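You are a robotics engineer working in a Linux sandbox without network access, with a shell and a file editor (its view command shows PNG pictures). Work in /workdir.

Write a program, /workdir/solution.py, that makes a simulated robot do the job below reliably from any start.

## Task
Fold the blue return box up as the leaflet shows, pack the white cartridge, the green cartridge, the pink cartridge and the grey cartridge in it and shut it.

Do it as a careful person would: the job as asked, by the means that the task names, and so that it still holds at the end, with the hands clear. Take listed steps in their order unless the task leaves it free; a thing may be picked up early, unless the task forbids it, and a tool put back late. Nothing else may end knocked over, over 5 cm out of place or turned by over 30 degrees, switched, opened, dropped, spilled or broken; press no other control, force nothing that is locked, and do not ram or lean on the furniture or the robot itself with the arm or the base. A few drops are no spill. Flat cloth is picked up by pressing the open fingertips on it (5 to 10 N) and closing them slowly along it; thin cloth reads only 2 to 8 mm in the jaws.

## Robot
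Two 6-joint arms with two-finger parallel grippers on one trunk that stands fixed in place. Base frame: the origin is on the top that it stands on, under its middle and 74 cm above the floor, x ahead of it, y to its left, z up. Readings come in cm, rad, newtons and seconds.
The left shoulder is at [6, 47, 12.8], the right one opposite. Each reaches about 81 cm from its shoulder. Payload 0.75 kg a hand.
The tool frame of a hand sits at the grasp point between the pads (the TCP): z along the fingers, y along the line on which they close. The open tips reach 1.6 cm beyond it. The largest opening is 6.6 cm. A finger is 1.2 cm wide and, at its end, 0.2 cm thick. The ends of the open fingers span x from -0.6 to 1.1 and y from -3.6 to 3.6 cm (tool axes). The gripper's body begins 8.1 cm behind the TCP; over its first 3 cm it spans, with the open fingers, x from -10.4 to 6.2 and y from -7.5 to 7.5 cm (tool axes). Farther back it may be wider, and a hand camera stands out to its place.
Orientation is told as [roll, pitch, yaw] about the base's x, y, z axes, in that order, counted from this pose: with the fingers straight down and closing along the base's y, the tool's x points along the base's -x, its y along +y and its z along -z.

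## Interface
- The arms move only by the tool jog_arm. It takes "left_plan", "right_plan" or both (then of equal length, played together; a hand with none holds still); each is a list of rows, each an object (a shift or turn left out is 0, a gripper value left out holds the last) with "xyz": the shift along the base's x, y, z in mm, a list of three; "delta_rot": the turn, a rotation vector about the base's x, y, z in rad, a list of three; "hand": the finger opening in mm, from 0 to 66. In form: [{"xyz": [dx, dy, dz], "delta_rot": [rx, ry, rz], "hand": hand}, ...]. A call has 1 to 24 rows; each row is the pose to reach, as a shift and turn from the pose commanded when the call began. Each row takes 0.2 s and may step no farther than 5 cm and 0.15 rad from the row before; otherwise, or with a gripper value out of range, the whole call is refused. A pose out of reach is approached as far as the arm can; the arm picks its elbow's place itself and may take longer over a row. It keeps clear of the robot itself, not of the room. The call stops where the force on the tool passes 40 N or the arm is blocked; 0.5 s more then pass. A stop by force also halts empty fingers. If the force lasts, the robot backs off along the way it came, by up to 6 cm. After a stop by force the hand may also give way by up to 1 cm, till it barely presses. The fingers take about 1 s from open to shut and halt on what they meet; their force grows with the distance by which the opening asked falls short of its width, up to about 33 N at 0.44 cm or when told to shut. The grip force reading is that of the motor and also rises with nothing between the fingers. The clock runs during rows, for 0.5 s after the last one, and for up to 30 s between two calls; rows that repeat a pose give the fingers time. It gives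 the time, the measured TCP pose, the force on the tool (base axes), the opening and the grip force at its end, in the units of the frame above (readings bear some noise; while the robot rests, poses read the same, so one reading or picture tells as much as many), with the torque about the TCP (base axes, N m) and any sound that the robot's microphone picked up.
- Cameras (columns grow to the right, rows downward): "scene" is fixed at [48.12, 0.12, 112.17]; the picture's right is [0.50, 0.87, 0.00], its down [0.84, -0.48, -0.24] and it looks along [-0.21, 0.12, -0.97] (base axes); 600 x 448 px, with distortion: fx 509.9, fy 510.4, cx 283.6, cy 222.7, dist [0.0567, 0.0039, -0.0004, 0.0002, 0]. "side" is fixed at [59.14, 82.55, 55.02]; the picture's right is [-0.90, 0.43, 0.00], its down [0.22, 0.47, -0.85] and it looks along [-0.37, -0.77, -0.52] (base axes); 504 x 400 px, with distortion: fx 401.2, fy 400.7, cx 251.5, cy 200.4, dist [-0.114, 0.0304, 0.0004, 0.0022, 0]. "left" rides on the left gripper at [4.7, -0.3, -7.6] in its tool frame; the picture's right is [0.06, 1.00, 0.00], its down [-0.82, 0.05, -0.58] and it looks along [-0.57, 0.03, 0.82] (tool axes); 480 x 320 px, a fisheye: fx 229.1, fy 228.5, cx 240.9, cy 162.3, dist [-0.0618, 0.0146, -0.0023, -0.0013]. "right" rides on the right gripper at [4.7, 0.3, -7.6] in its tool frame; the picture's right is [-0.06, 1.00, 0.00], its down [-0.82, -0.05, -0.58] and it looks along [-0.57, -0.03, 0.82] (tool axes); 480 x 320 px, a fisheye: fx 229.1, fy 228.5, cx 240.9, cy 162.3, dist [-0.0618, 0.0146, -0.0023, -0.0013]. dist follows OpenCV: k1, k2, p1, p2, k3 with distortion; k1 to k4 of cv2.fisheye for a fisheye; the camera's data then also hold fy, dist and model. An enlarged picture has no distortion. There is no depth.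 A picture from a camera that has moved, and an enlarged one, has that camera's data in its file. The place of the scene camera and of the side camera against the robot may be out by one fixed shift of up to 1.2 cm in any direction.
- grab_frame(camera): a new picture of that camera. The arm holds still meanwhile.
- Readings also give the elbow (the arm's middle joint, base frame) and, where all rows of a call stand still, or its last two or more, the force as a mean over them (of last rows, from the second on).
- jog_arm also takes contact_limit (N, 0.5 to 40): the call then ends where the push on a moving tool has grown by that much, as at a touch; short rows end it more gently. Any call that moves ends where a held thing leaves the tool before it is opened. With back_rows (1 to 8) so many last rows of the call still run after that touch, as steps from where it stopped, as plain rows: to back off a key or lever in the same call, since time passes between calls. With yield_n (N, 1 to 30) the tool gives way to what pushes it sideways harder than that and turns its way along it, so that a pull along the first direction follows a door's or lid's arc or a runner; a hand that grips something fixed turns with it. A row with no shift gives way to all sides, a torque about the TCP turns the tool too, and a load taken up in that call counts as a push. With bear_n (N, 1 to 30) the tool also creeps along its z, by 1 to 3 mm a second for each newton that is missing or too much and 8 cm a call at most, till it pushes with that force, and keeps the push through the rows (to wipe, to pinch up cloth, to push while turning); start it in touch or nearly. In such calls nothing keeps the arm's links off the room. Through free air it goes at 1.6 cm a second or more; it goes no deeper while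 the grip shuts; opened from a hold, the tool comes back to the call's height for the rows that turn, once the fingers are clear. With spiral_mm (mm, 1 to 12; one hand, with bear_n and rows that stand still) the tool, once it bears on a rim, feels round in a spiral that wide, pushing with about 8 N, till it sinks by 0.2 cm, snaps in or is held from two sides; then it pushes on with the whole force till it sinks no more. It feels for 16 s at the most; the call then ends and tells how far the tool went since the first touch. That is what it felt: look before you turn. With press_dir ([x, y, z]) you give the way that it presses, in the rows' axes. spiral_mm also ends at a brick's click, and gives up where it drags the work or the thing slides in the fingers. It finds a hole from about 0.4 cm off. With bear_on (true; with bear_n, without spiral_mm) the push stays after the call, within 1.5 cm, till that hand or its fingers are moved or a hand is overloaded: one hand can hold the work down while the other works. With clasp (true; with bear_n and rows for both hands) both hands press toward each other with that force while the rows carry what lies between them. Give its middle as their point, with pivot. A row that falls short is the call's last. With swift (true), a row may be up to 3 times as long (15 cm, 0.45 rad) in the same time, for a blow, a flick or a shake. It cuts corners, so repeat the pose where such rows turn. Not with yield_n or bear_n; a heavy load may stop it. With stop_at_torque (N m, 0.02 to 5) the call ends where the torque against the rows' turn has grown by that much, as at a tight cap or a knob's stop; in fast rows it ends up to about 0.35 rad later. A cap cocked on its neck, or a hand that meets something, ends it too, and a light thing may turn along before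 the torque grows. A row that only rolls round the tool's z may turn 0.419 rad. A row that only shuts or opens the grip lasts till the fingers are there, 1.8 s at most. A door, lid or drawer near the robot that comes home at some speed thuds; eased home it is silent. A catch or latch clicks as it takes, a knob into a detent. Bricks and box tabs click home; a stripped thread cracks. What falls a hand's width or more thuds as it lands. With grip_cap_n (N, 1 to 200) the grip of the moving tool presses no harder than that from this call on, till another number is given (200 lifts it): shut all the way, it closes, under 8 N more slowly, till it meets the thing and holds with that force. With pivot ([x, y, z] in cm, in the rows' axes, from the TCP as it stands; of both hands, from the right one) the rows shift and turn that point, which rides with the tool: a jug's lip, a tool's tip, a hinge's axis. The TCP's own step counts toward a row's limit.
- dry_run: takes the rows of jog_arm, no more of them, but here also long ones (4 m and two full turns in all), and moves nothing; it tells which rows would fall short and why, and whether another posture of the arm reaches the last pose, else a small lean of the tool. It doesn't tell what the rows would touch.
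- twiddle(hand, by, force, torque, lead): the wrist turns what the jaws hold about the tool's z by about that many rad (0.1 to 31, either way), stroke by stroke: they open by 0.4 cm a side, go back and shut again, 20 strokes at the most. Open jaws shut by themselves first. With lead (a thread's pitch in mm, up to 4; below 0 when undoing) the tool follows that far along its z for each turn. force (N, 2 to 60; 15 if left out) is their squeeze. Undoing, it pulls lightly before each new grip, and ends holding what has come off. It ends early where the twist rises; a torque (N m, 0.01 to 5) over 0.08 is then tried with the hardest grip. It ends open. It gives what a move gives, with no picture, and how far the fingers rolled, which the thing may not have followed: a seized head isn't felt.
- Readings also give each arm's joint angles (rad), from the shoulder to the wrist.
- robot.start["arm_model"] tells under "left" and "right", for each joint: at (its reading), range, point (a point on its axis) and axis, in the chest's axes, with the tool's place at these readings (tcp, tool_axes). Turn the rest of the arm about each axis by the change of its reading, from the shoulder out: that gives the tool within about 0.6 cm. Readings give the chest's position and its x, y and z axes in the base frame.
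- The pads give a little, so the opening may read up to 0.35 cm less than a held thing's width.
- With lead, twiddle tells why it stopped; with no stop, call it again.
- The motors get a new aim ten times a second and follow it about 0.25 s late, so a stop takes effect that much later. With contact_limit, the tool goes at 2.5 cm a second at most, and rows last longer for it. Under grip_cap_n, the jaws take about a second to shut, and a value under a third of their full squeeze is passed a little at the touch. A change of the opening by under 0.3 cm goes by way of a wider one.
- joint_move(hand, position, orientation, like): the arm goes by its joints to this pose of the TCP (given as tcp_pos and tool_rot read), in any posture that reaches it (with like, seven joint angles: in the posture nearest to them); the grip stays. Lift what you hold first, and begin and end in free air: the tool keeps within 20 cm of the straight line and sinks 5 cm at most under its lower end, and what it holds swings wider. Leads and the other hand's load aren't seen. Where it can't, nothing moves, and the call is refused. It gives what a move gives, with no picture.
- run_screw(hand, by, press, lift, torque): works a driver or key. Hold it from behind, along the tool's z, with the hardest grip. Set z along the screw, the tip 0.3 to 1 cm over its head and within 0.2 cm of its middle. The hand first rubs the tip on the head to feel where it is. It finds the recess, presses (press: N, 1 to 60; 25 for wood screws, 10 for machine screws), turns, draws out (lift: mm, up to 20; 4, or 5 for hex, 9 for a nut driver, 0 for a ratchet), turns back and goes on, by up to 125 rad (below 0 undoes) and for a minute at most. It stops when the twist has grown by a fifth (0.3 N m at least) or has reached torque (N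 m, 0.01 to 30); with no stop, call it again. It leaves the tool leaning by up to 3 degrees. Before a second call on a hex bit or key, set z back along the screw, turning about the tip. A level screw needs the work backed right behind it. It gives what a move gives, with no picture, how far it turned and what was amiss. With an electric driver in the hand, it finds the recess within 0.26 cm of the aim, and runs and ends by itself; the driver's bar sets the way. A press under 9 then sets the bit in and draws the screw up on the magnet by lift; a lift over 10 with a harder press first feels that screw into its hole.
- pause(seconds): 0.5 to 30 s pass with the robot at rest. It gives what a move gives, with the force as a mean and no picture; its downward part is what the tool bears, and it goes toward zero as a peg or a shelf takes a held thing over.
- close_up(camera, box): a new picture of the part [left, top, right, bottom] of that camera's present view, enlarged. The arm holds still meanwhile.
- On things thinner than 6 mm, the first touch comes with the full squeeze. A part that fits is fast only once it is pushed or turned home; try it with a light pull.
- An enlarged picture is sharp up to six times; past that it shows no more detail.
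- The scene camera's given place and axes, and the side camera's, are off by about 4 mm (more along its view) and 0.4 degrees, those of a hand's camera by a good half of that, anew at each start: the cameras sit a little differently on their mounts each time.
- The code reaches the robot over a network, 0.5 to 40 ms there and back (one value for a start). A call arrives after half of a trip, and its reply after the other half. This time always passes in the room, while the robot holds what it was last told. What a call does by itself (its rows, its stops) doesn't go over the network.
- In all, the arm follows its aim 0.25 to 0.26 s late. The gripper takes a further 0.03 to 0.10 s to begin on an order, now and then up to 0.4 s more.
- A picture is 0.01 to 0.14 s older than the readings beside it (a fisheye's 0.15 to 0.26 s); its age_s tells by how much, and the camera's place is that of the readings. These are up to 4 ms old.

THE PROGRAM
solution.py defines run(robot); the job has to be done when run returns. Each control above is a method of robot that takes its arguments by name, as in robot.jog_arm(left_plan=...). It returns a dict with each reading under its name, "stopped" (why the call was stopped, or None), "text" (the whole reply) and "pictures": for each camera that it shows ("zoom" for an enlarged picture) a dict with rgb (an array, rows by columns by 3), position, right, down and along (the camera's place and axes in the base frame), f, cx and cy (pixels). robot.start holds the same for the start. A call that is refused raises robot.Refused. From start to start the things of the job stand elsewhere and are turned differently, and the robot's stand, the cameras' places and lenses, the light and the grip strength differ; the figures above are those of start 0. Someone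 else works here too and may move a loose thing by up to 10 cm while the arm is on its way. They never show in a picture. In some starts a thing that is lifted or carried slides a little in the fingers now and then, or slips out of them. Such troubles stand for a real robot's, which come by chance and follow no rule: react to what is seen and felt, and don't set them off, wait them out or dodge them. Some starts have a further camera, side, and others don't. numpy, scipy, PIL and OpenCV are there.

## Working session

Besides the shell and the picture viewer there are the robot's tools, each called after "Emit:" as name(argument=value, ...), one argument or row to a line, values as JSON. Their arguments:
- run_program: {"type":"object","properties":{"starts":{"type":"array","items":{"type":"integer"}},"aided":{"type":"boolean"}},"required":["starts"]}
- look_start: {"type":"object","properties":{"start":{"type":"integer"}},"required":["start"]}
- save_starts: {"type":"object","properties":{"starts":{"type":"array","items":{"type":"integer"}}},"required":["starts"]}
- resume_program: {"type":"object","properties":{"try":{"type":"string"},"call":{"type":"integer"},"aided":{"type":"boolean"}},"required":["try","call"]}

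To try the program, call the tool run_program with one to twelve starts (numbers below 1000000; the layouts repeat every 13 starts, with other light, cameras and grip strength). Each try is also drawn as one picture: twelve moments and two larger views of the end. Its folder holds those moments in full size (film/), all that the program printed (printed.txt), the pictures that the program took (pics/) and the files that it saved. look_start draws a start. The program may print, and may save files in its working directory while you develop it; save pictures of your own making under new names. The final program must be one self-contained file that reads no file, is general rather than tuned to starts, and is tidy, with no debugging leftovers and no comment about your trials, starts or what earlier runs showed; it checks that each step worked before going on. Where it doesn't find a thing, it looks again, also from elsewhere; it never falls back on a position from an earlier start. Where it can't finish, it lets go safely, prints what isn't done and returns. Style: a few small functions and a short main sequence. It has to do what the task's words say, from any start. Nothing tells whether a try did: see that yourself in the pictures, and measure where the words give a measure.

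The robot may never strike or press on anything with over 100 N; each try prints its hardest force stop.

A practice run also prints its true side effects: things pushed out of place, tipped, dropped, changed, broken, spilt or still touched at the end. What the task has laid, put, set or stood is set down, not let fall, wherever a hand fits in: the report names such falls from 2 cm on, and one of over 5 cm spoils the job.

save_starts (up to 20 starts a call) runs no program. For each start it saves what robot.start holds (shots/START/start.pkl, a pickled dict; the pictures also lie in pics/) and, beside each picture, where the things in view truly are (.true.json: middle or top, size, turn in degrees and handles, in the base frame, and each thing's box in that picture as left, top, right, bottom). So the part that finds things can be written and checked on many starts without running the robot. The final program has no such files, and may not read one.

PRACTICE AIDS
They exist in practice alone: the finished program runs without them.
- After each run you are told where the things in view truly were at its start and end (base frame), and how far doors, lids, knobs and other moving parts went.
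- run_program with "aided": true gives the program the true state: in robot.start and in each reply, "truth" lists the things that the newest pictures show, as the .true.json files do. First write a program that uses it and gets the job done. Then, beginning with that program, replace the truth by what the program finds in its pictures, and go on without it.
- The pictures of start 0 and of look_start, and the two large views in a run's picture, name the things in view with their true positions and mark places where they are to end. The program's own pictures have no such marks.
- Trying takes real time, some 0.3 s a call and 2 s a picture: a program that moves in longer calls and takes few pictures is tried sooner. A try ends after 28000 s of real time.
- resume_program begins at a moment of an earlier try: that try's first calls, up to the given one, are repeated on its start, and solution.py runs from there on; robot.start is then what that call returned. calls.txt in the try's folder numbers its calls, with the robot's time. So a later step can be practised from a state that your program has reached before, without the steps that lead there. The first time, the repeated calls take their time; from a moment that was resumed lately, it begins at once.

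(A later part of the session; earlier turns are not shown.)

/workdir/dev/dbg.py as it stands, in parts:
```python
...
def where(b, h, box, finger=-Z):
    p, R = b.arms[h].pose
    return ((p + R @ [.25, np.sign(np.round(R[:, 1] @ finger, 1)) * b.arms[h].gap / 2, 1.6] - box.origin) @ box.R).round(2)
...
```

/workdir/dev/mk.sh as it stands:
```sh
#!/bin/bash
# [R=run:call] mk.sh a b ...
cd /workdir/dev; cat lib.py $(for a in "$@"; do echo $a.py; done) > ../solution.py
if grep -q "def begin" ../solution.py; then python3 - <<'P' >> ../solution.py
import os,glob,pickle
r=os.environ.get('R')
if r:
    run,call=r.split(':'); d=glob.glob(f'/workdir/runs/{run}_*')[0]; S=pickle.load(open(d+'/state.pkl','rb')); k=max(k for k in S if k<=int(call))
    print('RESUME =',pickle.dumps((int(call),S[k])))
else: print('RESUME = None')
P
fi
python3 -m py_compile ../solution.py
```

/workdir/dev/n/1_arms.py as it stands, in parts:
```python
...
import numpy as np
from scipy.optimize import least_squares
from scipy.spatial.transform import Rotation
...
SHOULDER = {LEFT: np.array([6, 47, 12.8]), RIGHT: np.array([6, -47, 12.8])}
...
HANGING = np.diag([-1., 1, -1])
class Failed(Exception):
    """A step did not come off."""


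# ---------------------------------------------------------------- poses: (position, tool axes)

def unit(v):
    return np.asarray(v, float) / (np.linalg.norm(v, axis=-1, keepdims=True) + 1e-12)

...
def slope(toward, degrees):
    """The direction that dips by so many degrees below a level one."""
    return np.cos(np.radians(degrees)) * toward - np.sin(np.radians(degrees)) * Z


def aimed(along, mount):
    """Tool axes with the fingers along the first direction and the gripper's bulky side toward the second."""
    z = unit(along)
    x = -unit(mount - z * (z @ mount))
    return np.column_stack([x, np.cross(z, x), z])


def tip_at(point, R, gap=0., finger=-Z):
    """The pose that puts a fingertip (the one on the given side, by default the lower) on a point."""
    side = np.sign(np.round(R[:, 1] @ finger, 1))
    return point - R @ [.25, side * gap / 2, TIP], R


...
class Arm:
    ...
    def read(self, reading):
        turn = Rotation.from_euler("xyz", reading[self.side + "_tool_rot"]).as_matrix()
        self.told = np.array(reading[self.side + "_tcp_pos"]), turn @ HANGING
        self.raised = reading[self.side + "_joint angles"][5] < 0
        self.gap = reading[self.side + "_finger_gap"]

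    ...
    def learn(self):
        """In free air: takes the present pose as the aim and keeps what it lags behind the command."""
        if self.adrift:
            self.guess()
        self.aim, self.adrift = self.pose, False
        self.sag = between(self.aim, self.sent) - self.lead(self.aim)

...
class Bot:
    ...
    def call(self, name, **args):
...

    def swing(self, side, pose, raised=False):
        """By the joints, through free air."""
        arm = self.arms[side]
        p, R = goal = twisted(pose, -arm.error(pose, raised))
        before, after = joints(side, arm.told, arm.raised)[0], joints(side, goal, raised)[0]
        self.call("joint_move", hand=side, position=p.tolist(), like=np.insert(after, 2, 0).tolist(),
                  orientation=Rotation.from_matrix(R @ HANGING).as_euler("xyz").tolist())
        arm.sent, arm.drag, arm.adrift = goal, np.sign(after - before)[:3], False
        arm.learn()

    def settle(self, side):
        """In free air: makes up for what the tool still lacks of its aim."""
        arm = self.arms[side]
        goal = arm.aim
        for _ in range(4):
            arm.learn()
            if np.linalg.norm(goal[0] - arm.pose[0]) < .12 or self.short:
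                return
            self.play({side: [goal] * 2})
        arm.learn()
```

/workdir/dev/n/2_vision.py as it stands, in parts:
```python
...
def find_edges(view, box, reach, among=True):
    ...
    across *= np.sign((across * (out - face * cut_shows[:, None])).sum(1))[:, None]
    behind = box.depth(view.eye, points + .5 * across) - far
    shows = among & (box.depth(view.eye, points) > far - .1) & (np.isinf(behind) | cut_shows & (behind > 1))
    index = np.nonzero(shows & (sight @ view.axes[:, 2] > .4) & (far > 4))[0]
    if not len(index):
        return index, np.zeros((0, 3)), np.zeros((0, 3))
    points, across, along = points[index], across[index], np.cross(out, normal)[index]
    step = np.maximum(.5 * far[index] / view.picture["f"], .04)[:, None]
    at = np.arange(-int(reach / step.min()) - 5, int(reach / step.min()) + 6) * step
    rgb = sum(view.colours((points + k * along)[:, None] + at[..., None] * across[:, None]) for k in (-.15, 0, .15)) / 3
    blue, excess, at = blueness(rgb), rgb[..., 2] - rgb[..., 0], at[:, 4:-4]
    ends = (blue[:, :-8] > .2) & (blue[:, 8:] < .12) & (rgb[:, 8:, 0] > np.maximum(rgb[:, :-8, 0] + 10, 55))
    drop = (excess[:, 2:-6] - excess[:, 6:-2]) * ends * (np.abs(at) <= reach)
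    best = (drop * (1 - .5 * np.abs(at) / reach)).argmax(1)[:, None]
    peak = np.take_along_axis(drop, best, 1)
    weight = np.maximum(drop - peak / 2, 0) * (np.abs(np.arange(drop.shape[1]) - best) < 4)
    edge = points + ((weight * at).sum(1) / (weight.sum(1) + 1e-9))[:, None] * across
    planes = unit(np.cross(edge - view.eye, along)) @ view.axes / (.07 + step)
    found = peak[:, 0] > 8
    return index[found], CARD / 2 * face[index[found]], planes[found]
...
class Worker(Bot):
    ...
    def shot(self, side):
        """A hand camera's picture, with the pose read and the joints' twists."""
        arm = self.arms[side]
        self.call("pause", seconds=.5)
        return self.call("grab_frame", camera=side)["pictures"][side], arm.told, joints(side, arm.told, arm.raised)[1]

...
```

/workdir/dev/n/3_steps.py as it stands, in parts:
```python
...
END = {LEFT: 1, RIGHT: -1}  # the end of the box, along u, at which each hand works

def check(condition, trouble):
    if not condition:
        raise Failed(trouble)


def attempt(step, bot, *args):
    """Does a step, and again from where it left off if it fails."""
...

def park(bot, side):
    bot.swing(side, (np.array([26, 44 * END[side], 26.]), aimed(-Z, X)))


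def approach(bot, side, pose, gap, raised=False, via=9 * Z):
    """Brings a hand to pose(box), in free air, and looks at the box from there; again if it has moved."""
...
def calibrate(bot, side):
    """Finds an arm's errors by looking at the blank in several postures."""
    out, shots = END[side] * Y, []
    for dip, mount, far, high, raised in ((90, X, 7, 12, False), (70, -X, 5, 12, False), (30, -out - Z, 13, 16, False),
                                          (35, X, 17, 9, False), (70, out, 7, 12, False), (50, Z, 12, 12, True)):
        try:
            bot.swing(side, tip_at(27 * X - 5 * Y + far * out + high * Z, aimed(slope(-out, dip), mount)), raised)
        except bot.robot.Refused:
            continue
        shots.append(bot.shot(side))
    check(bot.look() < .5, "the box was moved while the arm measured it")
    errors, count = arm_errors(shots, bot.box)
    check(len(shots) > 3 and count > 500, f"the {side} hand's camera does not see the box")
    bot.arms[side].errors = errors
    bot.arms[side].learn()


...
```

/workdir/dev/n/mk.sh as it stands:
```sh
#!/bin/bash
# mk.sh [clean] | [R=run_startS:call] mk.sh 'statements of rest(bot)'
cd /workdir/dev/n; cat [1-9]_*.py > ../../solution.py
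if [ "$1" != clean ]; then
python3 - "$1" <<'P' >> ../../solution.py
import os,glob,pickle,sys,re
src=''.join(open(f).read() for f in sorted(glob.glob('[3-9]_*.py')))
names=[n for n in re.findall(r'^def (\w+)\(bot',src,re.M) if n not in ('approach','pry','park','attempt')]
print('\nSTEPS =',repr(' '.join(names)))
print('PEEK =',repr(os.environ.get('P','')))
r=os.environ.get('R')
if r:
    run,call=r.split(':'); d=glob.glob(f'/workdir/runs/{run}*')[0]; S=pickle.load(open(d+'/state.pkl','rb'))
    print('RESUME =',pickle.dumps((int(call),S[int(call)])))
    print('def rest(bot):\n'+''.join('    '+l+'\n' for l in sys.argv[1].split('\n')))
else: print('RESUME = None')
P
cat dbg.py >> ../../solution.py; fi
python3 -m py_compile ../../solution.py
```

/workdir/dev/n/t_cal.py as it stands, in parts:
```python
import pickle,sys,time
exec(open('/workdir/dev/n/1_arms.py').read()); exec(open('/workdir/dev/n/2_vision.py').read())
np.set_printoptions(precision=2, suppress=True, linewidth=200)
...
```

```bash
cd /workdir; python3 - <<'P'
def rep(a,b):
    global s
    assert a in s, a
    s=s.replace(a,b)
p='dev/n/2_vision.py'; s=open(p).read()
rep("""    at = np.arange(-int(reach / step.min()) - 5, int(reach / step.min()) + 6) * step
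""","""    at = np.arange(-int(reach / step.min()) - 5, int(reach / step.min()) + 17) * step
""")
rep("""    ends = (blue[:, :-8] > .2) & (blue[:, 8:] < .12) & (rgb""","""    beyond = np.where(np.isinf(behind[index, None]), maximum_filter1d(blue, 11, origin=-5), blue)
    ends = (blue[:, :-8] > .2) & (beyond[:, 8:] < .12) & (rgb""")
open(p,'w').write(s)
p='dev/n/1_arms.py'; s=open(p).read()
rep("from scipy.optimize","from scipy.ndimage import maximum_filter1d\nfrom scipy.optimize")
open(p,'w').write(s)
P
python3 -c "
from scipy.ndimage import maximum_filter1d; import numpy as np
print(maximum_filter1d(np.eye(20)[14],11,origin=-5))"; python3 dev/n/t_meas.py 069 070 071 072 076 | cut -c1-150; python3 dev/n/t_look.py 072 598
```

```text
[0. 0. 0. 0. 1. 1. 1. 1. 1. 1. 1. 1. 1. 1. 1. 1. 1. 1. 1. 1.]
069_start0 393 pry_end['right'] 2 [-0.2 -0.6 -0.3] {'i-': (0, 5)} 184
070_start0 397 pry_end['right'] 2 [ 0.   0.1 -0.1] {'i-': (-4, 1)} 370
072_start0 619 leave_wing['right'] 2 [ 0.1 -0.  -0.3] {'w-': (88, 94)} 209
072_start0 666 tuck_in[] 2 [ 0.1 -0.5 -0.1] {'L': (38, 42), 'T': (17, 0)} 264
076_start0 746 press_lid[] 2 [0.  0.5 0.2] {} 167
076_start0 765 press_lid[] 2 [0.1 0.5 0.2] {} 165
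scene only 40 rms [0.11 0.18 0.39] min support [94, 101, 107, 114, 129, 132]
with hand 41 rms [0.12 0.2  0.35] min support [165, 166, 167, 167, 170, 182]
```

View /workdir/view/a.png

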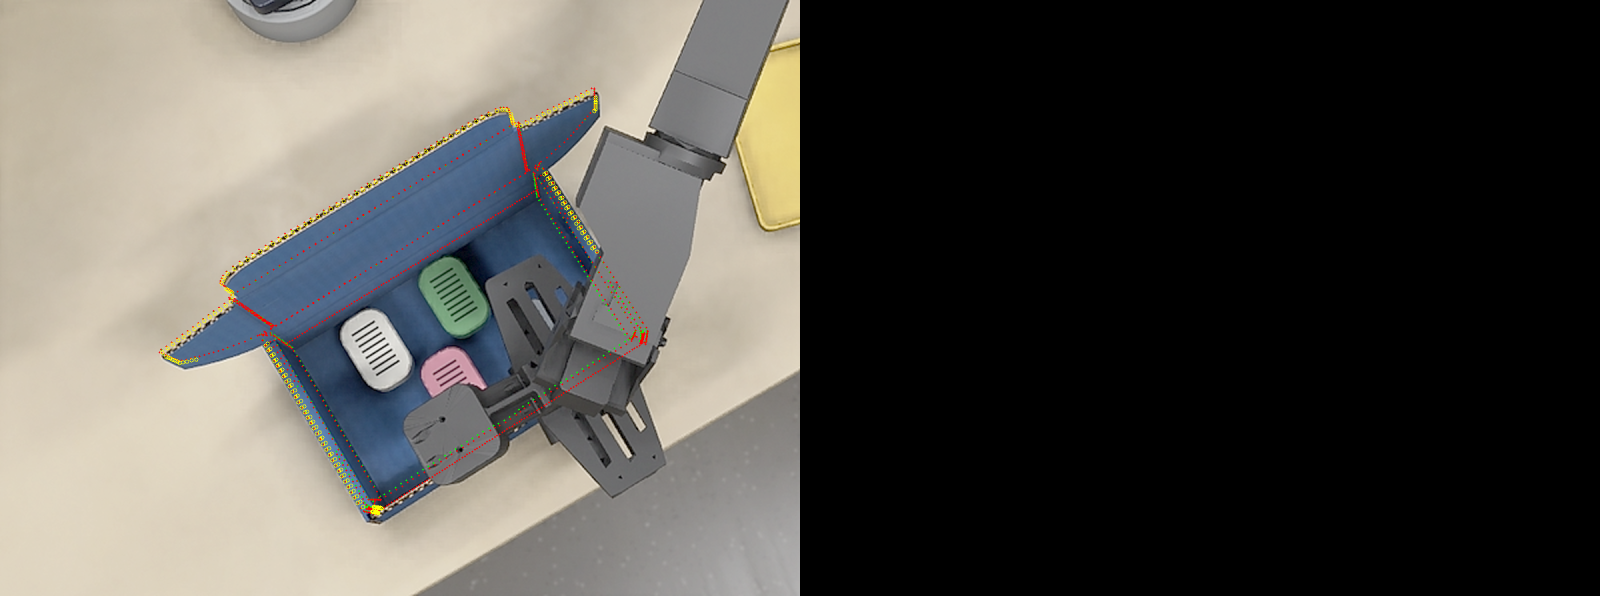

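```bash
cd /workdir; python3 - <<'P'
def rep(a,b):
    global s
    assert a in s, a
    s=s.replace(a,b)
p='dev/n/1_arms.py'; s=open(p).read()
rep('''    def swing(self, side, pose, raised=False):
        """By the joints, through free air."""
        arm = self.arms[side]
''','''    def try_swing(self, side, pose, raised=False):
        """By the joints, through free air; returns whether the robot found a way."""
        arm = self.arms[side]
''')
rep('''        self.call("joint_move", hand=side, position=p.tolist(), like=np.insert(after, 2, 0).tolist(),
                  orientation=Rotation.from_matrix(R @ HANGING).as_euler("xyz").tolist())
        arm.sent, arm.drag, arm.adrift = goal, np.sign(after - before)[:3], False
        arm.learn()
''','''        try:
            self.call("joint_move", hand=side, position=p.tolist(), like=np.insert(after, 2, 0).tolist(),
                      orientation=Rotation.from_matrix(R @ HANGING).as_euler("xyz").tolist())
        except self.robot.Refused:
            return False
        arm.sent, arm.drag, arm.adrift = goal, np.sign(after - before)[:3], False
        arm.learn()
        return True

    def park(self, side):
        self.try_swing(side, (SHOULDER[side] * [0, .94, 0] + [26, 0, 26], aimed(-Z, X)))

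    def swing(self, side, pose, raised=False):
        if not self.try_swing(side, pose, raised):
            self.park(side)
            check(self.try_swing(side, pose, raised), f"the {side} arm finds no way")
''')
rep('''    """A step did not come off."""
''','''    """A step did not come off."""


def check(condition, trouble):
    if not condition:
        raise Failed(trouble)
''')
open(p,'w').write(s)
p='dev/n/3_steps.py'; s=open(p).read()
rep('''def check(condition, trouble):
    if not condition:
        raise Failed(trouble)


''','')
rep('''def park(bot, side):
    bot.swing(side, (np.array([26, 44 * END[side], 26.]), aimed(-Z, X)))


''','')
s=s.replace("park(bot, ","bot.park(")
rep('''        try:
            bot.swing(side, tip_at(27 * X - 5 * Y + far * out + high * Z, aimed(slope(-out, dip), mount)), raised)
        except bot.robot.Refused:
            continue
        shots.append(bot.shot(side))
''','''        if bot.try_swing(side, tip_at(27 * X - 5 * Y + far * out + high * Z, aimed(slope(-out, dip), mount)), raised):
            shots.append(bot.shot(side))
''')
open(p,'w').write(s)
P
dev/n/mk.sh
```

```text
(no output)
```

Emit:
run_program(
  starts=[1,2,3,4,5,10],
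  aided=true,
)

```text
start 1: the program ran to its end; ended at 464 s after 336 calls; force stops 0; side effects: filter box right side is still touched; filter box right inner is still touched; filter box left front ear is still touched; filter box left back ear is still touched; picture: runs/077_start1/film.png
truly, at the start (base frame, cm): blue return box middle [24.1, -5.6, 0.2], turned 91.0 degrees; white cartridge middle [12.6, 25.0, 1.5], turned -71.0 degrees; blue return box inside top [23.7, -5.6, 0.3], turned 91.0 degrees; green cartridge middle [19.0, 26.8, 1.5], turned -77.0 degrees; pink cartridge middle [25.5, 28.7, 1.5], turned -71.0 degrees; grey cartridge middle [31.9, 30.5, 1.5], turned -77.0 degrees; blue return box left inner wall middle [24.7, -26.5, 0.2], turned to 0.0 degrees (shut 90.0, open 0.0); small filter tray middle [22.3, 27.8, 0.6], turned -74.0 degrees; blue return box left wall top middle [24.6, -23.0, 0.2], turned to 0.0 degrees (shut 90.0, open 0.0); blue return box left front ear middle [34.1, -18.8, 0.2], turned to -0.0 degrees (shut 90.0, open 0.0); blue return box left outer wall middle [24.5, -19.6, 0.2], turned to 0.0 degrees (shut 90.0, open 0.0); blue return box right inner wall middle [23.6, 15.4, 0.2], turned to 0.0 degrees (shut 90.0, open 0.0); blue return box left back ear middle [14.8, -19.3, 0.2], turned to 0.0 degrees (shut 90.0, open 0.0); blue return box right wall top middle [23.7, 11.9, 0.2], turned to 0.0 degrees (shut 90.0, open 0.0); blue return box right front ear middle [33.5, 8.2, 0.2], turned to -0.0 degrees (shut 90.0, open 0.0)
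truly, at the end (base frame, cm): blue return box middle [29.9, -3.9, 1.7], turned 93.0 degrees; white cartridge middle [12.6, 25.0, 1.5], turned -71.0 degrees; blue return box inside top [29.5, -3.9, 1.8], turned 93.0 degrees; green cartridge middle [19.0, 26.8, 1.5], turned -77.0 degrees; pink cartridge middle [25.5, 28.7, 1.5], turned -71.0 degrees; grey cartridge middle [31.9, 30.5, 1.5], turned -77.0 degrees; blue return box right wall top middle [29.3, 5.8, 9.5], turned to 73.3 degrees (shut 90.0, open 0.0); blue return box right inner wall middle [29.4, 5.1, 6.4], turned to 93.2 degrees (shut 90.0, open 0.0); blue return box right outer wall middle [29.3, 6.5, 6.3], turned to 88.9 degrees (shut 90.0, open 0.0); blue return box right front ear middle [33.2, 6.3, 6.3], turned to 89.5 degrees (shut 90.0, open 0.0); blue return box left front ear middle [34.8, -15.9, 3.2], turned to 60.6 degrees (shut 90.0, open 0.0); blue return box right back ear middle [25.5, 5.9, 6.2], turned to 89.5 degrees (shut 90.0, open 0.0); blue return box left back ear middle [26.6, -15.5, 3.3], turned to 77.7 degrees (shut 90.0, open 0.0); blue return box left outer wall middle [30.6, -17.7, 0.2], turned to 7.8 degrees (shut 90.0, open 0.0); blue return box left wall top middle [30.8, -21.2, 0.2], turned to 0.1 degrees (shut 90.0, open 0.0); blue return box right lid wing middle [21.8, 5.9, 16.1], turned to -1.2 degrees (shut 90.0, open 0.0)
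truly, parts that move: blue return box left inner wall turns from 90 (shut) to 0 (open) degrees: 0 at the start, 0 to 2.5 on the way, 0.1 at the end; blue return box left wall top turns from 90 (shut) to 0 (open) degrees: 0 at the start, -0.4 to 1.4 on the way, 0.1 at the end; blue return box left front ear turns from 90 (shut) to 0 (open) degrees: -0 at the start, -18.7 to 75 on the way, 60.6 at the end; blue return box left outer wall turns from 90 (shut) to 0 (open) degrees: 0 at the start, -5.1 to 9.5 on the way, 7.8 at the end; blue return box right inner wall turns from 90 (shut) to 0 (open) degrees: 0 at the start, 0 to 94.6 on the way, 93.2 at the end; blue return box left back ear turns from 90 (shut) to 0 (open) degrees: 0 at the start, -8.4 to 125.3 on the way, 77.7 at the end; blue return box right wall top turns from 90 (shut) to 0 (open) degrees: 0 at the start, -0.4 to 98.3 on the way, 73.3 at the end; blue return box right front ear turns from 90 (shut) to 0 (open) degrees: -0 at the start, -21.3 to 90.3 on the way, 89.5 at the end
FAILED 336 press_home['left'] the tabs have not clicked

start 2: the program ran to its end; ended at 259 s after 187 calls; force stops 0; side effects: filter box front is still touched; picture: runs/077_start2/film.png
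truly, at the start (base frame, cm): blue return box middle [22.8, -6.9, 0.2], turned 80.0 degrees; white cartridge middle [34.0, 44.6, 1.5], turned -175.0 degrees; blue return box inside top [22.4, -6.8, 0.3], turned 80.0 degrees; green cartridge middle [34.2, 37.9, 1.5], turned 179.0 degrees; pink cartridge middle [34.5, 31.2, 1.5], turned -175.0 degrees; grey cartridge middle [34.7, 24.5, 1.5], turned 179.0 degrees; blue return box left front ear middle [30.1, -21.8, 0.2], turned to -0.0 degrees (shut 90.0, open 0.0); small filter tray middle [34.4, 34.6, 0.6], turned -178.0 degrees; blue return box left inner wall middle [19.3, -27.5, 0.2], turned to 0.0 degrees (shut 90.0, open 0.0); blue return box left wall top middle [19.9, -24.1, 0.2], turned to 0.0 degrees (shut 90.0, open 0.0); blue return box right inner wall middle [26.2, 13.7, 0.2], turned to 0.0 degrees (shut 90.0, open 0.0); blue return box left outer wall middle [20.4, -20.7, 0.2], turned to 0.0 degrees (shut 90.0, open 0.0); blue return box right wall top middle [25.7, 10.4, 0.2], turned to 0.0 degrees (shut 90.0, open 0.0); blue return box right outer wall middle [25.1, 6.9, 0.2], turned to 0.0 degrees (shut 90.0, open 0.0); blue return box right back ear middle [15.5, 8.0, 0.2], turned to 0.0 degrees (shut 90.0, open 0.0); blue return box right front ear middle [34.5, 4.8, 0.2], turned to -0.0 degrees (shut 90.0, open 0.0)
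truly, at the end (base frame, cm): blue return box middle [27.0, -16.1, 0.2], turned 86.0 degrees; white cartridge middle [34.0, 44.6, 1.5], turned -175.0 degrees; blue return box inside top [26.6, -16.1, 0.3], turned 86.0 degrees; green cartridge middle [34.2, 37.9, 1.5], turned 179.0 degrees; pink cartridge middle [34.5, 31.2, 1.5], turned -175.0 degrees; grey cartridge middle [34.7, 24.5, 1.5], turned 179.0 degrees; blue return box front wall middle [33.5, -16.6, 3.3], turned to 91.1 degrees (shut 90.0, open 0.0); blue return box right inner wall middle [28.6, 4.7, 0.2], turned to -0.0 degrees (shut 90.0, open 0.0); blue return box left front ear middle [32.8, -30.1, 3.2], turned to -6.0 degrees (shut 90.0, open 0.0); blue return box right wall top middle [28.3, 1.3, 0.2], turned to -0.0 degrees (shut 90.0, open 0.0); blue return box left outer wall middle [25.9, -30.1, 0.2], turned to 0.2 degrees (shut 90.0, open 0.0); blue return box right front ear middle [31.5, -5.2, 3.1], turned to 76.1 degrees (shut 90.0, open 0.0); blue return box back wall middle [19.0, -15.5, 3.0], turned to 65.3 degrees (shut 90.0, open 0.0); blue return box right outer wall middle [28.0, -2.2, 0.2], turned to 0.0 degrees (shut 90.0, open 0.0); blue return box left wall top middle [25.7, -33.6, 0.2], turned to -0.2 degrees (shut 90.0, open 0.0); blue return box right back ear middle [22.4, -3.9, 4.0], turned to 63.6 degrees (shut 90.0, open 0.0)
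truly, parts that move: blue return box left front ear turns from 90 (shut) to 0 (open) degrees: -0 at the start, -19.8 to 1.3 on the way, -6 at the end; blue return box left inner wall turns from 90 (shut) to 0 (open) degrees: 0 at the start, 0 to 2.9 on the way, 0.2 at the end; blue return box left wall top turns from 90 (shut) to 0 (open) degrees: 0 at the start, -0.4 to 1.8 on the way, -0.2 at the end; blue return box right inner wall turns from 90 (shut) to 0 (open) degrees: 0 at the start, 0 to 0 on the way, -0 at the end; blue return box left outer wall turns from 90 (shut) to 0 (open) degrees: 0 at the start, -6.2 to 0.2 on the way, 0.2 at the end; blue return box right wall top turns from 90 (shut) to 0 (open) degrees: 0 at the start, 0 to 0.2 on the way, -0 at the end; blue return box right outer wall turns from 90 (shut) to 0 (open) degrees: 0 at the start, 0 to 1.5 on the way, 0 at the end; blue return box right back ear turns from 90 (shut) to 0 (open) degrees: 0 at the start, -24.2 to 120.8 on the way, 63.6 at the end
FAILED 187 pry_end[] the end flap's edge has not come up

start 3: the program ran to its end; ended at 29 s after 20 calls; force stops 0; side effects: none; picture: runs/077_start3/film.png
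truly, at the start (base frame, cm): blue return box middle [25.6, -5.8, 0.2], turned 63.0 degrees; white cartridge middle [29.5, 45.2, 1.5], turned -153.0 degrees; blue return box inside top [25.3, -5.6, 0.3], turned 63.0 degrees; green cartridge middle [32.2, 39.1, 1.5], turned -159.0 degrees; pink cartridge middle [35.0, 33.0, 1.5], turned -153.0 degrees; grey cartridge middle [37.8, 26.9, 1.5], turned -159.0 degrees; small filter tray middle [33.6, 36.1, 0.6], turned -156.0 degrees; blue return box left front ear middle [28.1, -22.2, 0.2], turned to -0.0 degrees (shut 90.0, open 0.0); blue return box left inner wall middle [16.1, -24.4, 0.2], turned to 0.0 degrees (shut 90.0, open 0.0); blue return box left wall top middle [17.6, -21.3, 0.2], turned to 0.0 degrees (shut 90.0, open 0.0); blue return box left outer wall middle [19.2, -18.2, 0.2], turned to 0.0 degrees (shut 90.0, open 0.0); blue return box front wall middle [34.3, -10.3, 0.2], turned to 0.0 degrees (shut 90.0, open 0.0); blue return box right inner wall middle [35.2, 12.8, 0.2], turned to 0.0 degrees (shut 90.0, open 0.0)
truly, at the end (base frame, cm): blue return box middle [26.9, -14.1, 0.2], turned 84.0 degrees; white cartridge middle [29.5, 45.2, 1.5], turned -153.0 degrees; blue return box inside top [26.5, -14.1, 0.3], turned 84.0 degrees; green cartridge middle [32.2, 39.1, 1.5], turned -159.0 degrees; pink cartridge middle [35.0, 33.0, 1.5], turned -153.0 degrees; grey cartridge middle [37.8, 26.9, 1.5], turned -159.0 degrees; blue return box left inner wall middle [24.7, -34.9, 0.2], turned to 0.1 degrees (shut 90.0, open 0.0); blue return box left wall top middle [25.0, -31.5, 0.2], turned to -0.1 degrees (shut 90.0, open 0.0); blue return box left outer wall middle [25.4, -28.1, 0.2],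 turned to 0.0 degrees (shut 90.0, open 0.0); blue return box left front ear middle [35.1, -28.6, 0.2], turned to 0.0 degrees (shut 90.0, open 0.0); blue return box left back ear middle [15.8, -26.5, 0.2], turned to 0.0 degrees (shut 90.0, open 0.0); small filter tray middle [33.6, 36.1, 0.6], turned -156.0 degrees; blue return box front wall middle [36.6, -15.2, 0.2], turned to 0.1 degrees (shut 90.0, open 0.0); blue return box left lid wing middle [6.1, -24.1, 0.2], turned to 0.0 degrees (shut 90.0, open 0.0); blue return box back wall middle [17.1, -13.1, 0.2], turned to -0.0 degrees (shut 90.0, open 0.0); blue return box lid middle [7.5, -12.1, 0.2], turned to 0.0 degrees (shut 90.0, open 0.0)
truly, parts that move: blue return box left front ear turns from 90 (shut) to 0 (open) degrees: -0 at the start, -0 to -0 on the way, 0 at the end; blue return box left inner wall turns from 90 (shut) to 0 (open) degrees: 0 at the start, 0 to 0.1 on the way, 0.1 at the end; blue return box left wall top turns from 90 (shut) to 0 (open) degrees: 0 at the start, -0.1 to 0 on the way, -0.1 at the end; blue return box left outer wall turns from 90 (shut) to 0 (open) degrees: 0 at the start, 0 to 0 on the way, 0 at the end; blue return box front wall turns from 90 (shut) to 0 (open) degrees: 0 at the start, 0 to 0.1 on the way, 0.1 at the end; blue return box right inner wall turns from 90 (shut) to 0 (open) degrees: 0 at the start, 0 to 0 on the way, -0 at the end; blue return box left back ear turns from 90 (shut) to 0 (open) degrees: 0 at the start, 0 to 0 on the way, 0 at the end; blue return box left lid wing turns from 90 (shut) to 0 (open) degrees: 0 at the start, 0 to 0 on the way, 0 at the end
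FAILED 20 square_up[] the flat box did not slide to its place

start 4: the program ran to its end; ended at 26 s after 17 calls; force stops 0; side effects: none; picture: runs/077_start4/film.png
truly, at the start (base frame, cm): blue return box middle [24.5, -1.9, 0.2], turned 71.0 degrees; white cartridge middle [17.7, 34.9, 1.5], turned -85.0 degrees; blue return box inside top [24.1, -1.8, 0.3], turned 71.0 degrees; green cartridge middle [24.4, 35.1, 1.5], turned -91.0 degrees; pink cartridge middle [31.1, 35.3, 1.5], turned -85.0 degrees; grey cartridge middle [37.8, 35.5, 1.5], turned -91.0 degrees; small filter tray middle [27.7, 35.2, 0.6], turned -88.0 degrees; blue return box right inner wall middle [31.4, 17.8, 0.2], turned to 0.0 degrees (shut 90.0, open 0.0); blue return box right wall top middle [30.3, 14.6, 0.2], turned to 0.0 degrees (shut 90.0, open 0.0); blue return box right outer wall middle [29.1, 11.3, 0.2], turned to 0.0 degrees (shut 90.0, open 0.0); blue return box right back ear middle [19.8, 14.0, 0.2], turned to 0.0 degrees (shut 90.0, open 0.0); blue return box left front ear middle [29.1, -17.8, 0.2], turned to -0.0 degrees (shut 90.0, open 0.0); blue return box right front ear middle [38.1, 7.6, 0.2], turned to -0.0 degrees (shut 90.0, open 0.0); blue return box right lid wing middle [10.0, 16.0, 0.2], turned to 0.0 degrees (shut 90.0, open 0.0); blue return box left inner wall middle [17.5, -21.7, 0.2], turned to 0.0 degrees (shut 90.0, open 0.0); blue return box left wall top middle [18.7, -18.4, 0.2], turned to 0.0 degrees (shut 90.0, open 0.0)
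truly, at the end (base frame, cm): blue return box middle [26.6, -13.3, 0.2], turned 84.0 degrees; white cartridge middle [17.7, 34.9, 1.5], turned -85.0 degrees; blue return box inside top [26.2, -13.2, 0.3], turned 84.0 degrees; green cartridge middle [24.4, 35.1, 1.5], turned -91.0 degrees; pink cartridge middle [31.1, 35.3, 1.5], turned -85.0 degrees; grey cartridge middle [37.8, 35.5, 1.5], turned -91.0 degrees; blue return box left inner wall middle [24.4, -34.1, 0.2], turned to -0.0 degrees (shut 90.0, open 0.0); blue return box left wall top middle [24.7, -30.7, 0.2], turned to 0.0 degrees (shut 90.0, open 0.0); blue return box left outer wall middle [25.1, -27.2, 0.2], turned to 0.0 degrees (shut 90.0, open 0.0); blue return box left front ear middle [34.8, -27.7, 0.2], turned to 0.0 degrees (shut 90.0, open 0.0); blue return box left back ear middle [15.5, -25.6, 0.2], turned to 0.0 degrees (shut 90.0, open 0.0); small filter tray middle [27.7, 35.2, 0.6], turned -88.0 degrees; blue return box front wall middle [36.3, -14.3, 0.2], turned to 0.1 degrees (shut 90.0, open 0.0); blue return box left lid wing middle [5.8, -23.2, 0.2], turned to 0.0 degrees (shut 90.0, open 0.0); blue return box back wall middle [16.8, -12.2, 0.2], turned to -0.0 degrees (shut 90.0, open 0.0); blue return box lid middle [7.3, -11.2, 0.2], turned to 0.0 degrees (shut 90.0, open 0.0)
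truly, parts that move: blue return box right inner wall turns from 90 (shut) to 0 (open) degrees: 0 at the start, 0 to 0 on the way, -0 at the end; blue return box right wall top turns from 90 (shut) to 0 (open) degrees: 0 at the start, 0 to 0.3 on the way, 0.3 at the end; blue return box right outer wall turns from 90 (shut) to 0 (open) degrees: 0 at the start, 0 to 0 on the way, -0 at the end; blue return box right back ear turns from 90 (shut) to 0 (open) degrees: 0 at the start, 0 to 0.1 on the way, 0.1 at the end; blue return box left front ear turns from 90 (shut) to 0 (open) degrees: -0 at the start, -0 to -0 on the way, 0 at the end; blue return box right front ear turns from 90 (shut) to 0 (open) degrees: -0 at the start, -0 to 0.1 on the way, 0.1 at the end; blue return box right lid wing turns from 90 (shut) to 0 (open) degrees: 0 at the start, 0 to 0 on the way, 0 at the end; blue return box left inner wall turns from 90 (shut) to 0 (open) degrees: 0 at the start, 0 to 0 on the way, -0 at the end
FAILED 17 square_up[] the flat box did not slide to its place

start 5: the program ran to its end; ended at 277 s after 203 calls; force stops 0; side effects: filter box front is still touched; picture: runs/077_start5/film.png
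truly, at the start (base frame, cm): blue return box middle [24.2, -4.3, 0.2], turned 99.0 degrees; white cartridge middle [29.7, 25.7, 1.5], turned 16.0 degrees; blue return box inside top [23.8, -4.4, 0.3], turned 99.0 degrees; green cartridge middle [28.2, 32.3, 1.5], turned 10.0 degrees; pink cartridge middle [26.7, 38.8, 1.5], turned 16.0 degrees; grey cartridge middle [25.2, 45.3, 1.5], turned 10.0 degrees; small filter tray middle [27.5, 35.5, 0.6], turned 13.0 degrees; blue return box left inner wall middle [27.6, -25.0, 0.2], turned to 0.0 degrees (shut 90.0, open 0.0); blue return box left wall top middle [27.0, -21.6, 0.2], turned to 0.0 degrees (shut 90.0, open 0.0); blue return box left front ear middle [35.9, -16.1, 0.2], turned to -0.0 degrees (shut 90.0, open 0.0); blue return box left outer wall middle [26.5, -18.1, 0.2], turned to 0.0 degrees (shut 90.0, open 0.0); blue return box right inner wall middle [20.8, 16.3, 0.2], turned to 0.0 degrees (shut 90.0, open 0.0); blue return box right front ear middle [31.6, 10.5, 0.2], turned to -0.0 degrees (shut 90.0, open 0.0); blue return box left back ear middle [16.8, -19.2, 0.2], turned to 0.0 degrees (shut 90.0, open 0.0); blue return box right wall top middle [21.4, 12.9, 0.2], turned to 0.0 degrees (shut 90.0, open 0.0); blue return box right outer wall middle [22.0, 9.5, 0.2], turned to 0.0 degrees (shut 90.0, open 0.0)
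truly, at the end (base frame, cm): blue return box middle [27.9, -17.0, 0.2], turned 91.0 degrees; white cartridge middle [29.7, 25.7, 1.5], turned 16.0 degrees; blue return box inside top [27.5, -17.0, 0.3], turned 91.0 degrees; green cartridge middle [28.2, 32.3, 1.5], turned 10.0 degrees; pink cartridge middle [26.7, 38.8, 1.5], turned 16.0 degrees; grey cartridge middle [25.2, 45.3, 1.5], turned 10.0 degrees; blue return box front wall middle [34.5, -16.9, 3.3], turned to 91.2 degrees (shut 90.0, open 0.0); blue return box left front ear middle [35.1, -30.3, 3.2], turned to -5.6 degrees (shut 90.0, open 0.0); blue return box left outer wall middle [28.2, -31.0, 0.2], turned to 0.0 degrees (shut 90.0, open 0.0); blue return box right front ear middle [31.3, -6.3, 3.1], turned to 87.7 degrees (shut 90.0, open 0.0); blue return box right inner wall middle [27.6, 1.0, 7.2], turned to 12.7 degrees (shut 90.0, open 0.0); blue return box back wall middle [19.7, -17.2, 2.9], turned to 60.5 degrees (shut 90.0, open 0.0); blue return box left wall top middle [28.3, -34.5, 0.2], turned to -0.2 degrees (shut 90.0, open 0.0); blue return box right outer wall middle [27.7, -3.7, 2.2], turned to 40.0 degrees (shut 90.0, open 0.0); blue return box right wall top middle [27.6, -1.1, 4.4], turned to 1.1 degrees (shut 90.0, open 0.0); blue return box left back ear middle [20.0, -30.7, 2.8], turned to -0.9 degrees (shut 90.0, open 0.0)
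truly, parts that move: blue return box left inner wall turns from 90 (shut) to 0 (open) degrees: 0 at the start, 0 to 3.2 on the way, 0.2 at the end; blue return box left wall top turns from 90 (shut) to 0 (open) degrees: 0 at the start, -0.5 to 1.9 on the way, -0.2 at the end; blue return box left front ear turns from 90 (shut) to 0 (open) degrees: -0 at the start, -19 to 1.3 on the way, -5.6 at the end; blue return box left outer wall turns from 90 (shut) to 0 (open) degrees: 0 at the start, -6.6 to 0 on the way, 0 at the end; blue return box right inner wall turns from 90 (shut) to 0 (open) degrees: 0 at the start, 0 to 33.2 on the way, 12.7 at the end; blue return box right front ear turns from 90 (shut) to 0 (open) degrees: -0 at the start, -20.9 to 88.7 on the way, 87.7 at the end; blue return box left back ear turns from 90 (shut) to 0 (open) degrees: 0 at the start, -8.4 to 0.4 on the way, -0.9 at the end; blue return box right wall top turns from 90 (shut) to 0 (open) degrees: 0 at the start, 0 to 12.1 on the way, 1.1 at the end
FAILED 203 lift_end['left'] the end flap does not stay up

start 10: the program ran to its end; ended at 415 s after 304 calls; force stops 0; side effects: filter box left front ear is still touched; filter box left dust is still touched; filter box left back ear is still touched; filter box right inner is still touched; picture: runs/077_start10/film.png
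truly, at the start (base frame, cm): blue return box middle [27.6, -6.5, 0.2], turned 124.0 degrees; white cartridge middle [21.9, 26.1, 1.5], turned -39.0 degrees; blue return box inside top [27.3, -6.8, 0.3], turned 124.0 degrees; green cartridge middle [26.4, 31.1, 1.5], turned -45.0 degrees; pink cartridge middle [30.9, 36.1, 1.5], turned -39.0 degrees; grey cartridge middle [35.3, 41.1, 1.5], turned -45.0 degrees; blue return box front wall middle [35.7, -1.1, 0.2], turned to 0.0 degrees (shut 90.0, open 0.0); blue return box right front ear middle [28.1, 10.0, 0.2], turned to -0.0 degrees (shut 90.0, open 0.0); blue return box right outer wall middle [19.8, 5.1, 0.2], turned to 0.0 degrees (shut 90.0, open 0.0); blue return box right wall top middle [17.9, 8.0, 0.2], turned to 0.0 degrees (shut 90.0, open 0.0); blue return box right inner wall middle [16.0, 10.8, 0.2], turned to 0.0 degrees (shut 90.0, open 0.0); blue return box back wall middle [19.5, -12.0, 0.2], turned to -0.0 degrees (shut 90.0, open 0.0); blue return box right back ear middle [12.1, -0.7, 0.2], turned to 0.0 degrees (shut 90.0, open 0.0); small filter tray middle [28.6, 33.6, 0.6], turned -42.0 degrees; blue return box left front ear middle [43.2, -12.4, 0.2], turned to -0.0 degrees (shut 90.0, open 0.0); blue return box left outer wall middle [35.4, -18.2, 0.2], turned to 0.0 degrees (shut 90.0, open 0.0)
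truly, at the end (base frame, cm): blue return box middle [30.3, -6.0, 0.8], turned 85.0 degrees; white cartridge middle [21.9, 26.1, 1.5], turned -39.0 degrees; blue return box inside top [29.9, -6.0, 1.0], turned 85.0 degrees; green cartridge middle [26.4, 31.1, 1.5], turned -45.0 degrees; pink cartridge middle [30.9, 36.1, 1.5], turned -39.0 degrees; grey cartridge middle [35.3, 41.1, 1.5], turned -45.0 degrees; blue return box right outer wall middle [31.3, 5.1, 4.7], turned to 81.1 degrees (shut 90.0, open 0.0); blue return box right wall top middle [31.3, 5.4, 8.1], turned to -9.6 degrees (shut 90.0, open 0.0); blue return box left front ear middle [33.3, -17.0, 3.4], turned to 89.6 degrees (shut 90.0, open 0.0); blue return box right front ear middle [35.1, 4.0, 4.7], turned to 88.5 degrees (shut 90.0, open 0.0); blue return box right inner wall middle [31.4, 7.1, 11.2], turned to -15.1 degrees (shut 90.0, open 0.0); blue return box right back ear middle [27.7, 4.6, 4.4], turned to 89.4 degrees (shut 90.0, open 0.0); blue return box left back ear middle [25.7, -14.8, 3.2], turned to 118.9 degrees (shut 90.0, open 0.0); blue return box left outer wall middle [29.2, -19.9, 0.2], turned to 3.7 degrees (shut 90.0, open 0.0); blue return box front wall middle [37.2, -6.8, 4.0], turned to 86.4 degrees (shut 90.0, open 0.0); blue return box left lid wing middle [23.0, -18.3, 13.0], turned to 2.7 degrees (shut 90.0, open 0.0)
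truly, parts that move: blue return box front wall turns from 90 (shut) to 0 (open) degrees: 0 at the start, 0 to 92.1 on the way, 86.4 at the end; blue return box right front ear turns from 90 (shut) to 0 (open) degrees: -0 at the start, -21.5 to 89.3 on the way, 88.5 at the end; blue return box right outer wall turns from 90 (shut) to 0 (open) degrees: 0 at the start, -0.1 to 83 on the way, 81.1 at the end; blue return box right wall top turns from 90 (shut) to 0 (open) degrees: 0 at the start, -11.3 to 11.9 on the way, -9.6 at the end; blue return box right inner wall turns from 90 (shut) to 0 (open) degrees: 0 at the start, -18 to 33.7 on the way, -15.1 at the end; blue return box back wall turns from 90 (shut) to 0 (open) degrees: -0 at the start, -0 to 92 on the way, 91.9 at the end; blue return box right back ear turns from 90 (shut) to 0 (open) degrees: 0 at the start, -21.8 to 124.4 on the way, 89.4 at the end; blue return box left front ear turns from 90 (shut) to 0 (open) degrees: -0 at the start, -19.5 to 123.5 on the way, 89.6 at the end
FAILED 304 roll_end['left'] the inner wall does not go in
```

```bash
cd /workdir; dev/n/lg.sh 077_start1/ 2>/dev/null || dev/n/lg.sh 077_start1; ls runs | tail -7
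```

```text
0 >> find_blank[] t 0
1 >> square_up[] t 0
4 look [22.9 -5.6 91.7] 
11 bear 4 l tip [15 0.1 0.4] F [1 -2 11] gap 0.0
16 bear 4 r tip [-20.8 -0 0.4] F [-1 -3 14] gap 0.01
21 look [26.9 -15.1 89.8] 
21 >> calibrate_scene[] t 30
22 >> calibrate['right'] t 30
41 >> fold_box[] t 53
41 >> hold_blank[] t 53
53 bear 6 r tip [-21 0.1 0.6] F [-1 -2 18] gap 0.01
53 >> calibrate['left'] t 68
72 >> fold_wall[1] t 91
82 bear 2 l tip [15.7 9.3 3.1] F [-2 3 7] gap 6.58
89 look l [26.7 -16.1 90.9] be+=16/16
97 grip 0.0 l tip [11.4 10.4 0.9] F [-2 9 3] gap 0.18
101 grip 3 l tip [11.6 6.6 3.8] F [2 -4 -3] gap 2.98
105 look l [26.7 -15.8 90.8] be+=0/2 B=68 L=0 T=0
105 >> fold_wall[-1] t 139
114 bear 2 l tip [15.8 -9.4 3.2] F [-9 10 6] gap 6.56
116 lag [1.1 -1.2 -0.2] l tip [15.7 -10.6 2.5] F [-4 19 5] gap 1.28
121 look l [27.2 -16.1 89.3] fe+=22/21
129 grip 0.0 l tip [11.3 -10.9 1.1] F [8 -8 -4] gap 0.17
132 bear 18 l tip [11.4 -4.8 2.8] F [-5 13 20] gap 0.37
134 grip 3 l tip [12 -6.2 4.2] F [-1 0 0] gap 2.97
138 look l [27 -15.6 89.9] fe+=0/1 F=81 fe-=/-6
139 >> hold_front['right'] t 192
141 look [27.1 -15.7 89.7] F=81/80
146 look r [26.9 -15.8 89.5] B=68/65
149 grip 0.0 r tip [-2.4 -6.5 2.8] F [9 7 -0] gap 0.18
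150 bear 8 r tip [-2.2 -6.8 2.8] F [3 2 12] gap 0.19
150 >> push_ears['left'] t 204
152 look [27 -15.5 89.2] F=90/90
163 look l [27 -15.6 90.2] be+=64/65 B=68/68 fe+=75/74
163 >> pry_end[] t 224
173 bear 2 l tip [23.1 0.1 3.1] F [1 2 9] gap 6.58
180 look l [27.3 -16 90.6] i+=12/11
180 >> lift_end['left'] t 248
199 look l [27.2 -15.9 90.6] B=68/60 fe+=75/87 i+=9/12 o+=41/39
201 >> drag['right', '.'] t 274
205 look [28.3 -4.1 89.3] 
205 >> release['right'] t 279
207 grip 4.0 r tip [-2.3 -6.4 2.7] F [1 -2 1] gap 3.96
208 >> hold_front['left'] t 285
210 look [28.3 -3.9 89.6] err [0.3 0.1 0.6] fe+=75/75 F=90/80
218 look l [28.3 -3.9 89.7] err [0.3 0.1 0.7]
221 grip 0.0 l tip [2.8 -6.4 3.1] F [2 -2 0] gap 0.18
222 bear 10 l tip [2.4 -6.7 3.1] F [8 -11 13] gap 0.18
222 >> push_ears['right'] t 302
224 look [28.5 -4.4 90] fe+=75/85 F=90/90 o+=41/34
238 look r [28.8 -4.1 88.6] o+=41/30 be-=66/67 fe-=72/75
238 >> lie_across_ears[] t 328
245 bear 2 r tip [-9.1 3.7 7.7] F [-3 -1 6] gap 6.02
247 bear 7 r tip [-8.9 -0.7 6.8] F [-13 -5 12] gap 5.94
248 look [28.8 -4.2 88.7] B=91/92 fe+=75/74 o+=41/1 be-=66/72 fe-=72/71
248 >> release['left'] t 344
250 grip 4.0 l tip [2.8 -6.5 3.2] F [-4 5 -2] gap 3.99
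251 >> crease_ears['left'] t 351
261 look l [28.9 -4.2 89.3] be+=64/62
277 look l [28.9 -4.2 89.4] be+=84 fe+=86 o+=13
287 look l [28.8 -4.2 89.9] be+=86
287 >> lift_end['left'] t 399
306 look l [28.8 -4.2 89.9] o+=41
307 >> roll_end['left'] t 425
309 look [28.9 -4.2 89.9] L=0/-0
329 grip 0.92 l tip [10.1 -0.3 2.3] F [2 -9 -0] gap 2.1
330 lag [-0.3 0.2 1.3] l tip [10.2 -0.3 2.3] F [2 -6 26] gap 1.81
331 ! left hand out of reach, approached as far as the arm can: row 1 (row 1: the arm can't take that pose from this posture; short by 0.0 cm and 0.052 rad)
331 lag [-0.3 0.2 1.4] l tip [10.2 -0.3 2.4] F [-0 -3 1] gap 2.54
331 grip 2.5 l tip [10.2 -0.3 2.4] F [-0 -3 1] gap 2.54
332 lag [0.3 -0.4 -2.4] l tip [10.4 -0.7 9] F [-0 1 -2] gap 2.56
332 >> press_home['left'] t 457
333 ! stopped in row 14 (left hand): the arm was blocked (hand on something outside)
333 lag [-0 1.1 -1.6] l tip [10.4 0.2 8.4] F [2 -8 2] gap 3.11
334 lag [0.1 0 1.1] l tip [10.5 0.2 7.1] F [1 -1 6] gap 3.1
335 bear 8 l tip [10.4 0.2 5.9] F [0 -2 12] gap 3.13
336 FAILED press_home the tabs have not clicked
336 FAILED roll_end the tabs have not clicked
336 FAILED fold_box the tabs have not clicked
076_start0
077_start1
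077_start10
077_start2
077_start3
077_start4
077_start5
```

```bash
cd /workdir; dev/n/lg.sh 077_start10 150; ls runs/077_start1/film runs/077_start10/film | tr '\n' ' '
```

```text
151 grip 0.0 r tip [-2.5 -6.4 3.1] F [4 4 0] gap 0.17
152 bear 8 r tip [-2.3 -6.6 3.1] F [5 2 15] gap 0.18
152 >> push_ears['left'] t 204
154 look [28.6 -16.3 95.8] F=90/90
165 look l [28.7 -16.4 96.8] be+=67/66 B=68/68 fe+=69/72
165 >> pry_end[] t 224
174 bear 2 l tip [22.9 0.2 3.1] F [3 1 10] gap 6.58
181 look l [29 -16.6 96.9] i+=13/12
181 >> lift_end['left'] t 247
200 look l [29.1 -16.7 96.8] B=68/61 fe+=69/88 i+=11/13 o+=40/39
202 >> drag['right', '.'] t 274
206 look [28.4 -3.9 89.4] 
206 >> release['right'] t 278
208 grip 4.0 r tip [-2.4 -6.3 3] F [4 5 -1] gap 3.98
209 >> hold_front['left'] t 284
211 look [28.4 -3.8 89.2] fe+=69/74 F=90/80
222 grip 0.0 l tip [2.6 -6.4 3.4] F [13 -17 0] gap 0.19
223 bear 10 l tip [2.4 -6.6 3.2] F [8 -10 13] gap 0.2
223 >> push_ears['right'] t 301
225 look [28.4 -4.2 89] fe+=69/81 F=90/88 o+=40/25
236 look r [28.9 -3.9 88.2] B=68/69 o+=40/21 be-=67/66 fe-=75/75
236 >> lie_across_ears[] t 324
243 bear 2 r tip [-9 3.7 7.5] F [-6 -4 7] gap 6.03
245 bear 7 r tip [-8.8 -0.8 7] F [-9 -3 10] gap 6.04
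246 look [29 -3.9 88.1] B=90/92 fe+=69/72 o+=40/1 be-=67/76 fe-=75/70
246 >> release['left'] t 340
248 grip 4.0 l tip [2.9 -6.7 3.3] F [-6 6 -2] gap 3.98
249 >> crease_ears['left'] t 346
251 look [29 -3.9 88.5] L=0/-0
270 look l [29.1 -3.9 88.6] be+=102 fe+=86 o+=13
270 >> lift_end['left'] t 375
289 look l [29.2 -4 88.5] tilt 1 i+=-6/-2 o+=38 fe-=75/71
290 >> roll_end['left'] t 401
304 lag [1.7 -1.5 -0.7] l tip [11.3 -2 4.3] F [-4 34 1] gap 4.28
304 FAILED roll_end the inner wall does not go in
304 FAILED fold_box the inner wall does not go in
runs/077_start1/film: 00_0s.png 01_20s.png 02_44s.png 03_70s.png 04_95s.png 05_120s.png 06_154s.png 07_195s.png 08_247s.png 09_306s.png 10_381s.png 11_464s.png  runs/077_start10/film: 00_0s.png 01_19s.png 02_43s.png 03_70s.png 04_92s.png 05_116s.png 06_141s.png 07_176s.png 08_220s.png 09_275s.png 10_340s.png 11_415s.png 
```

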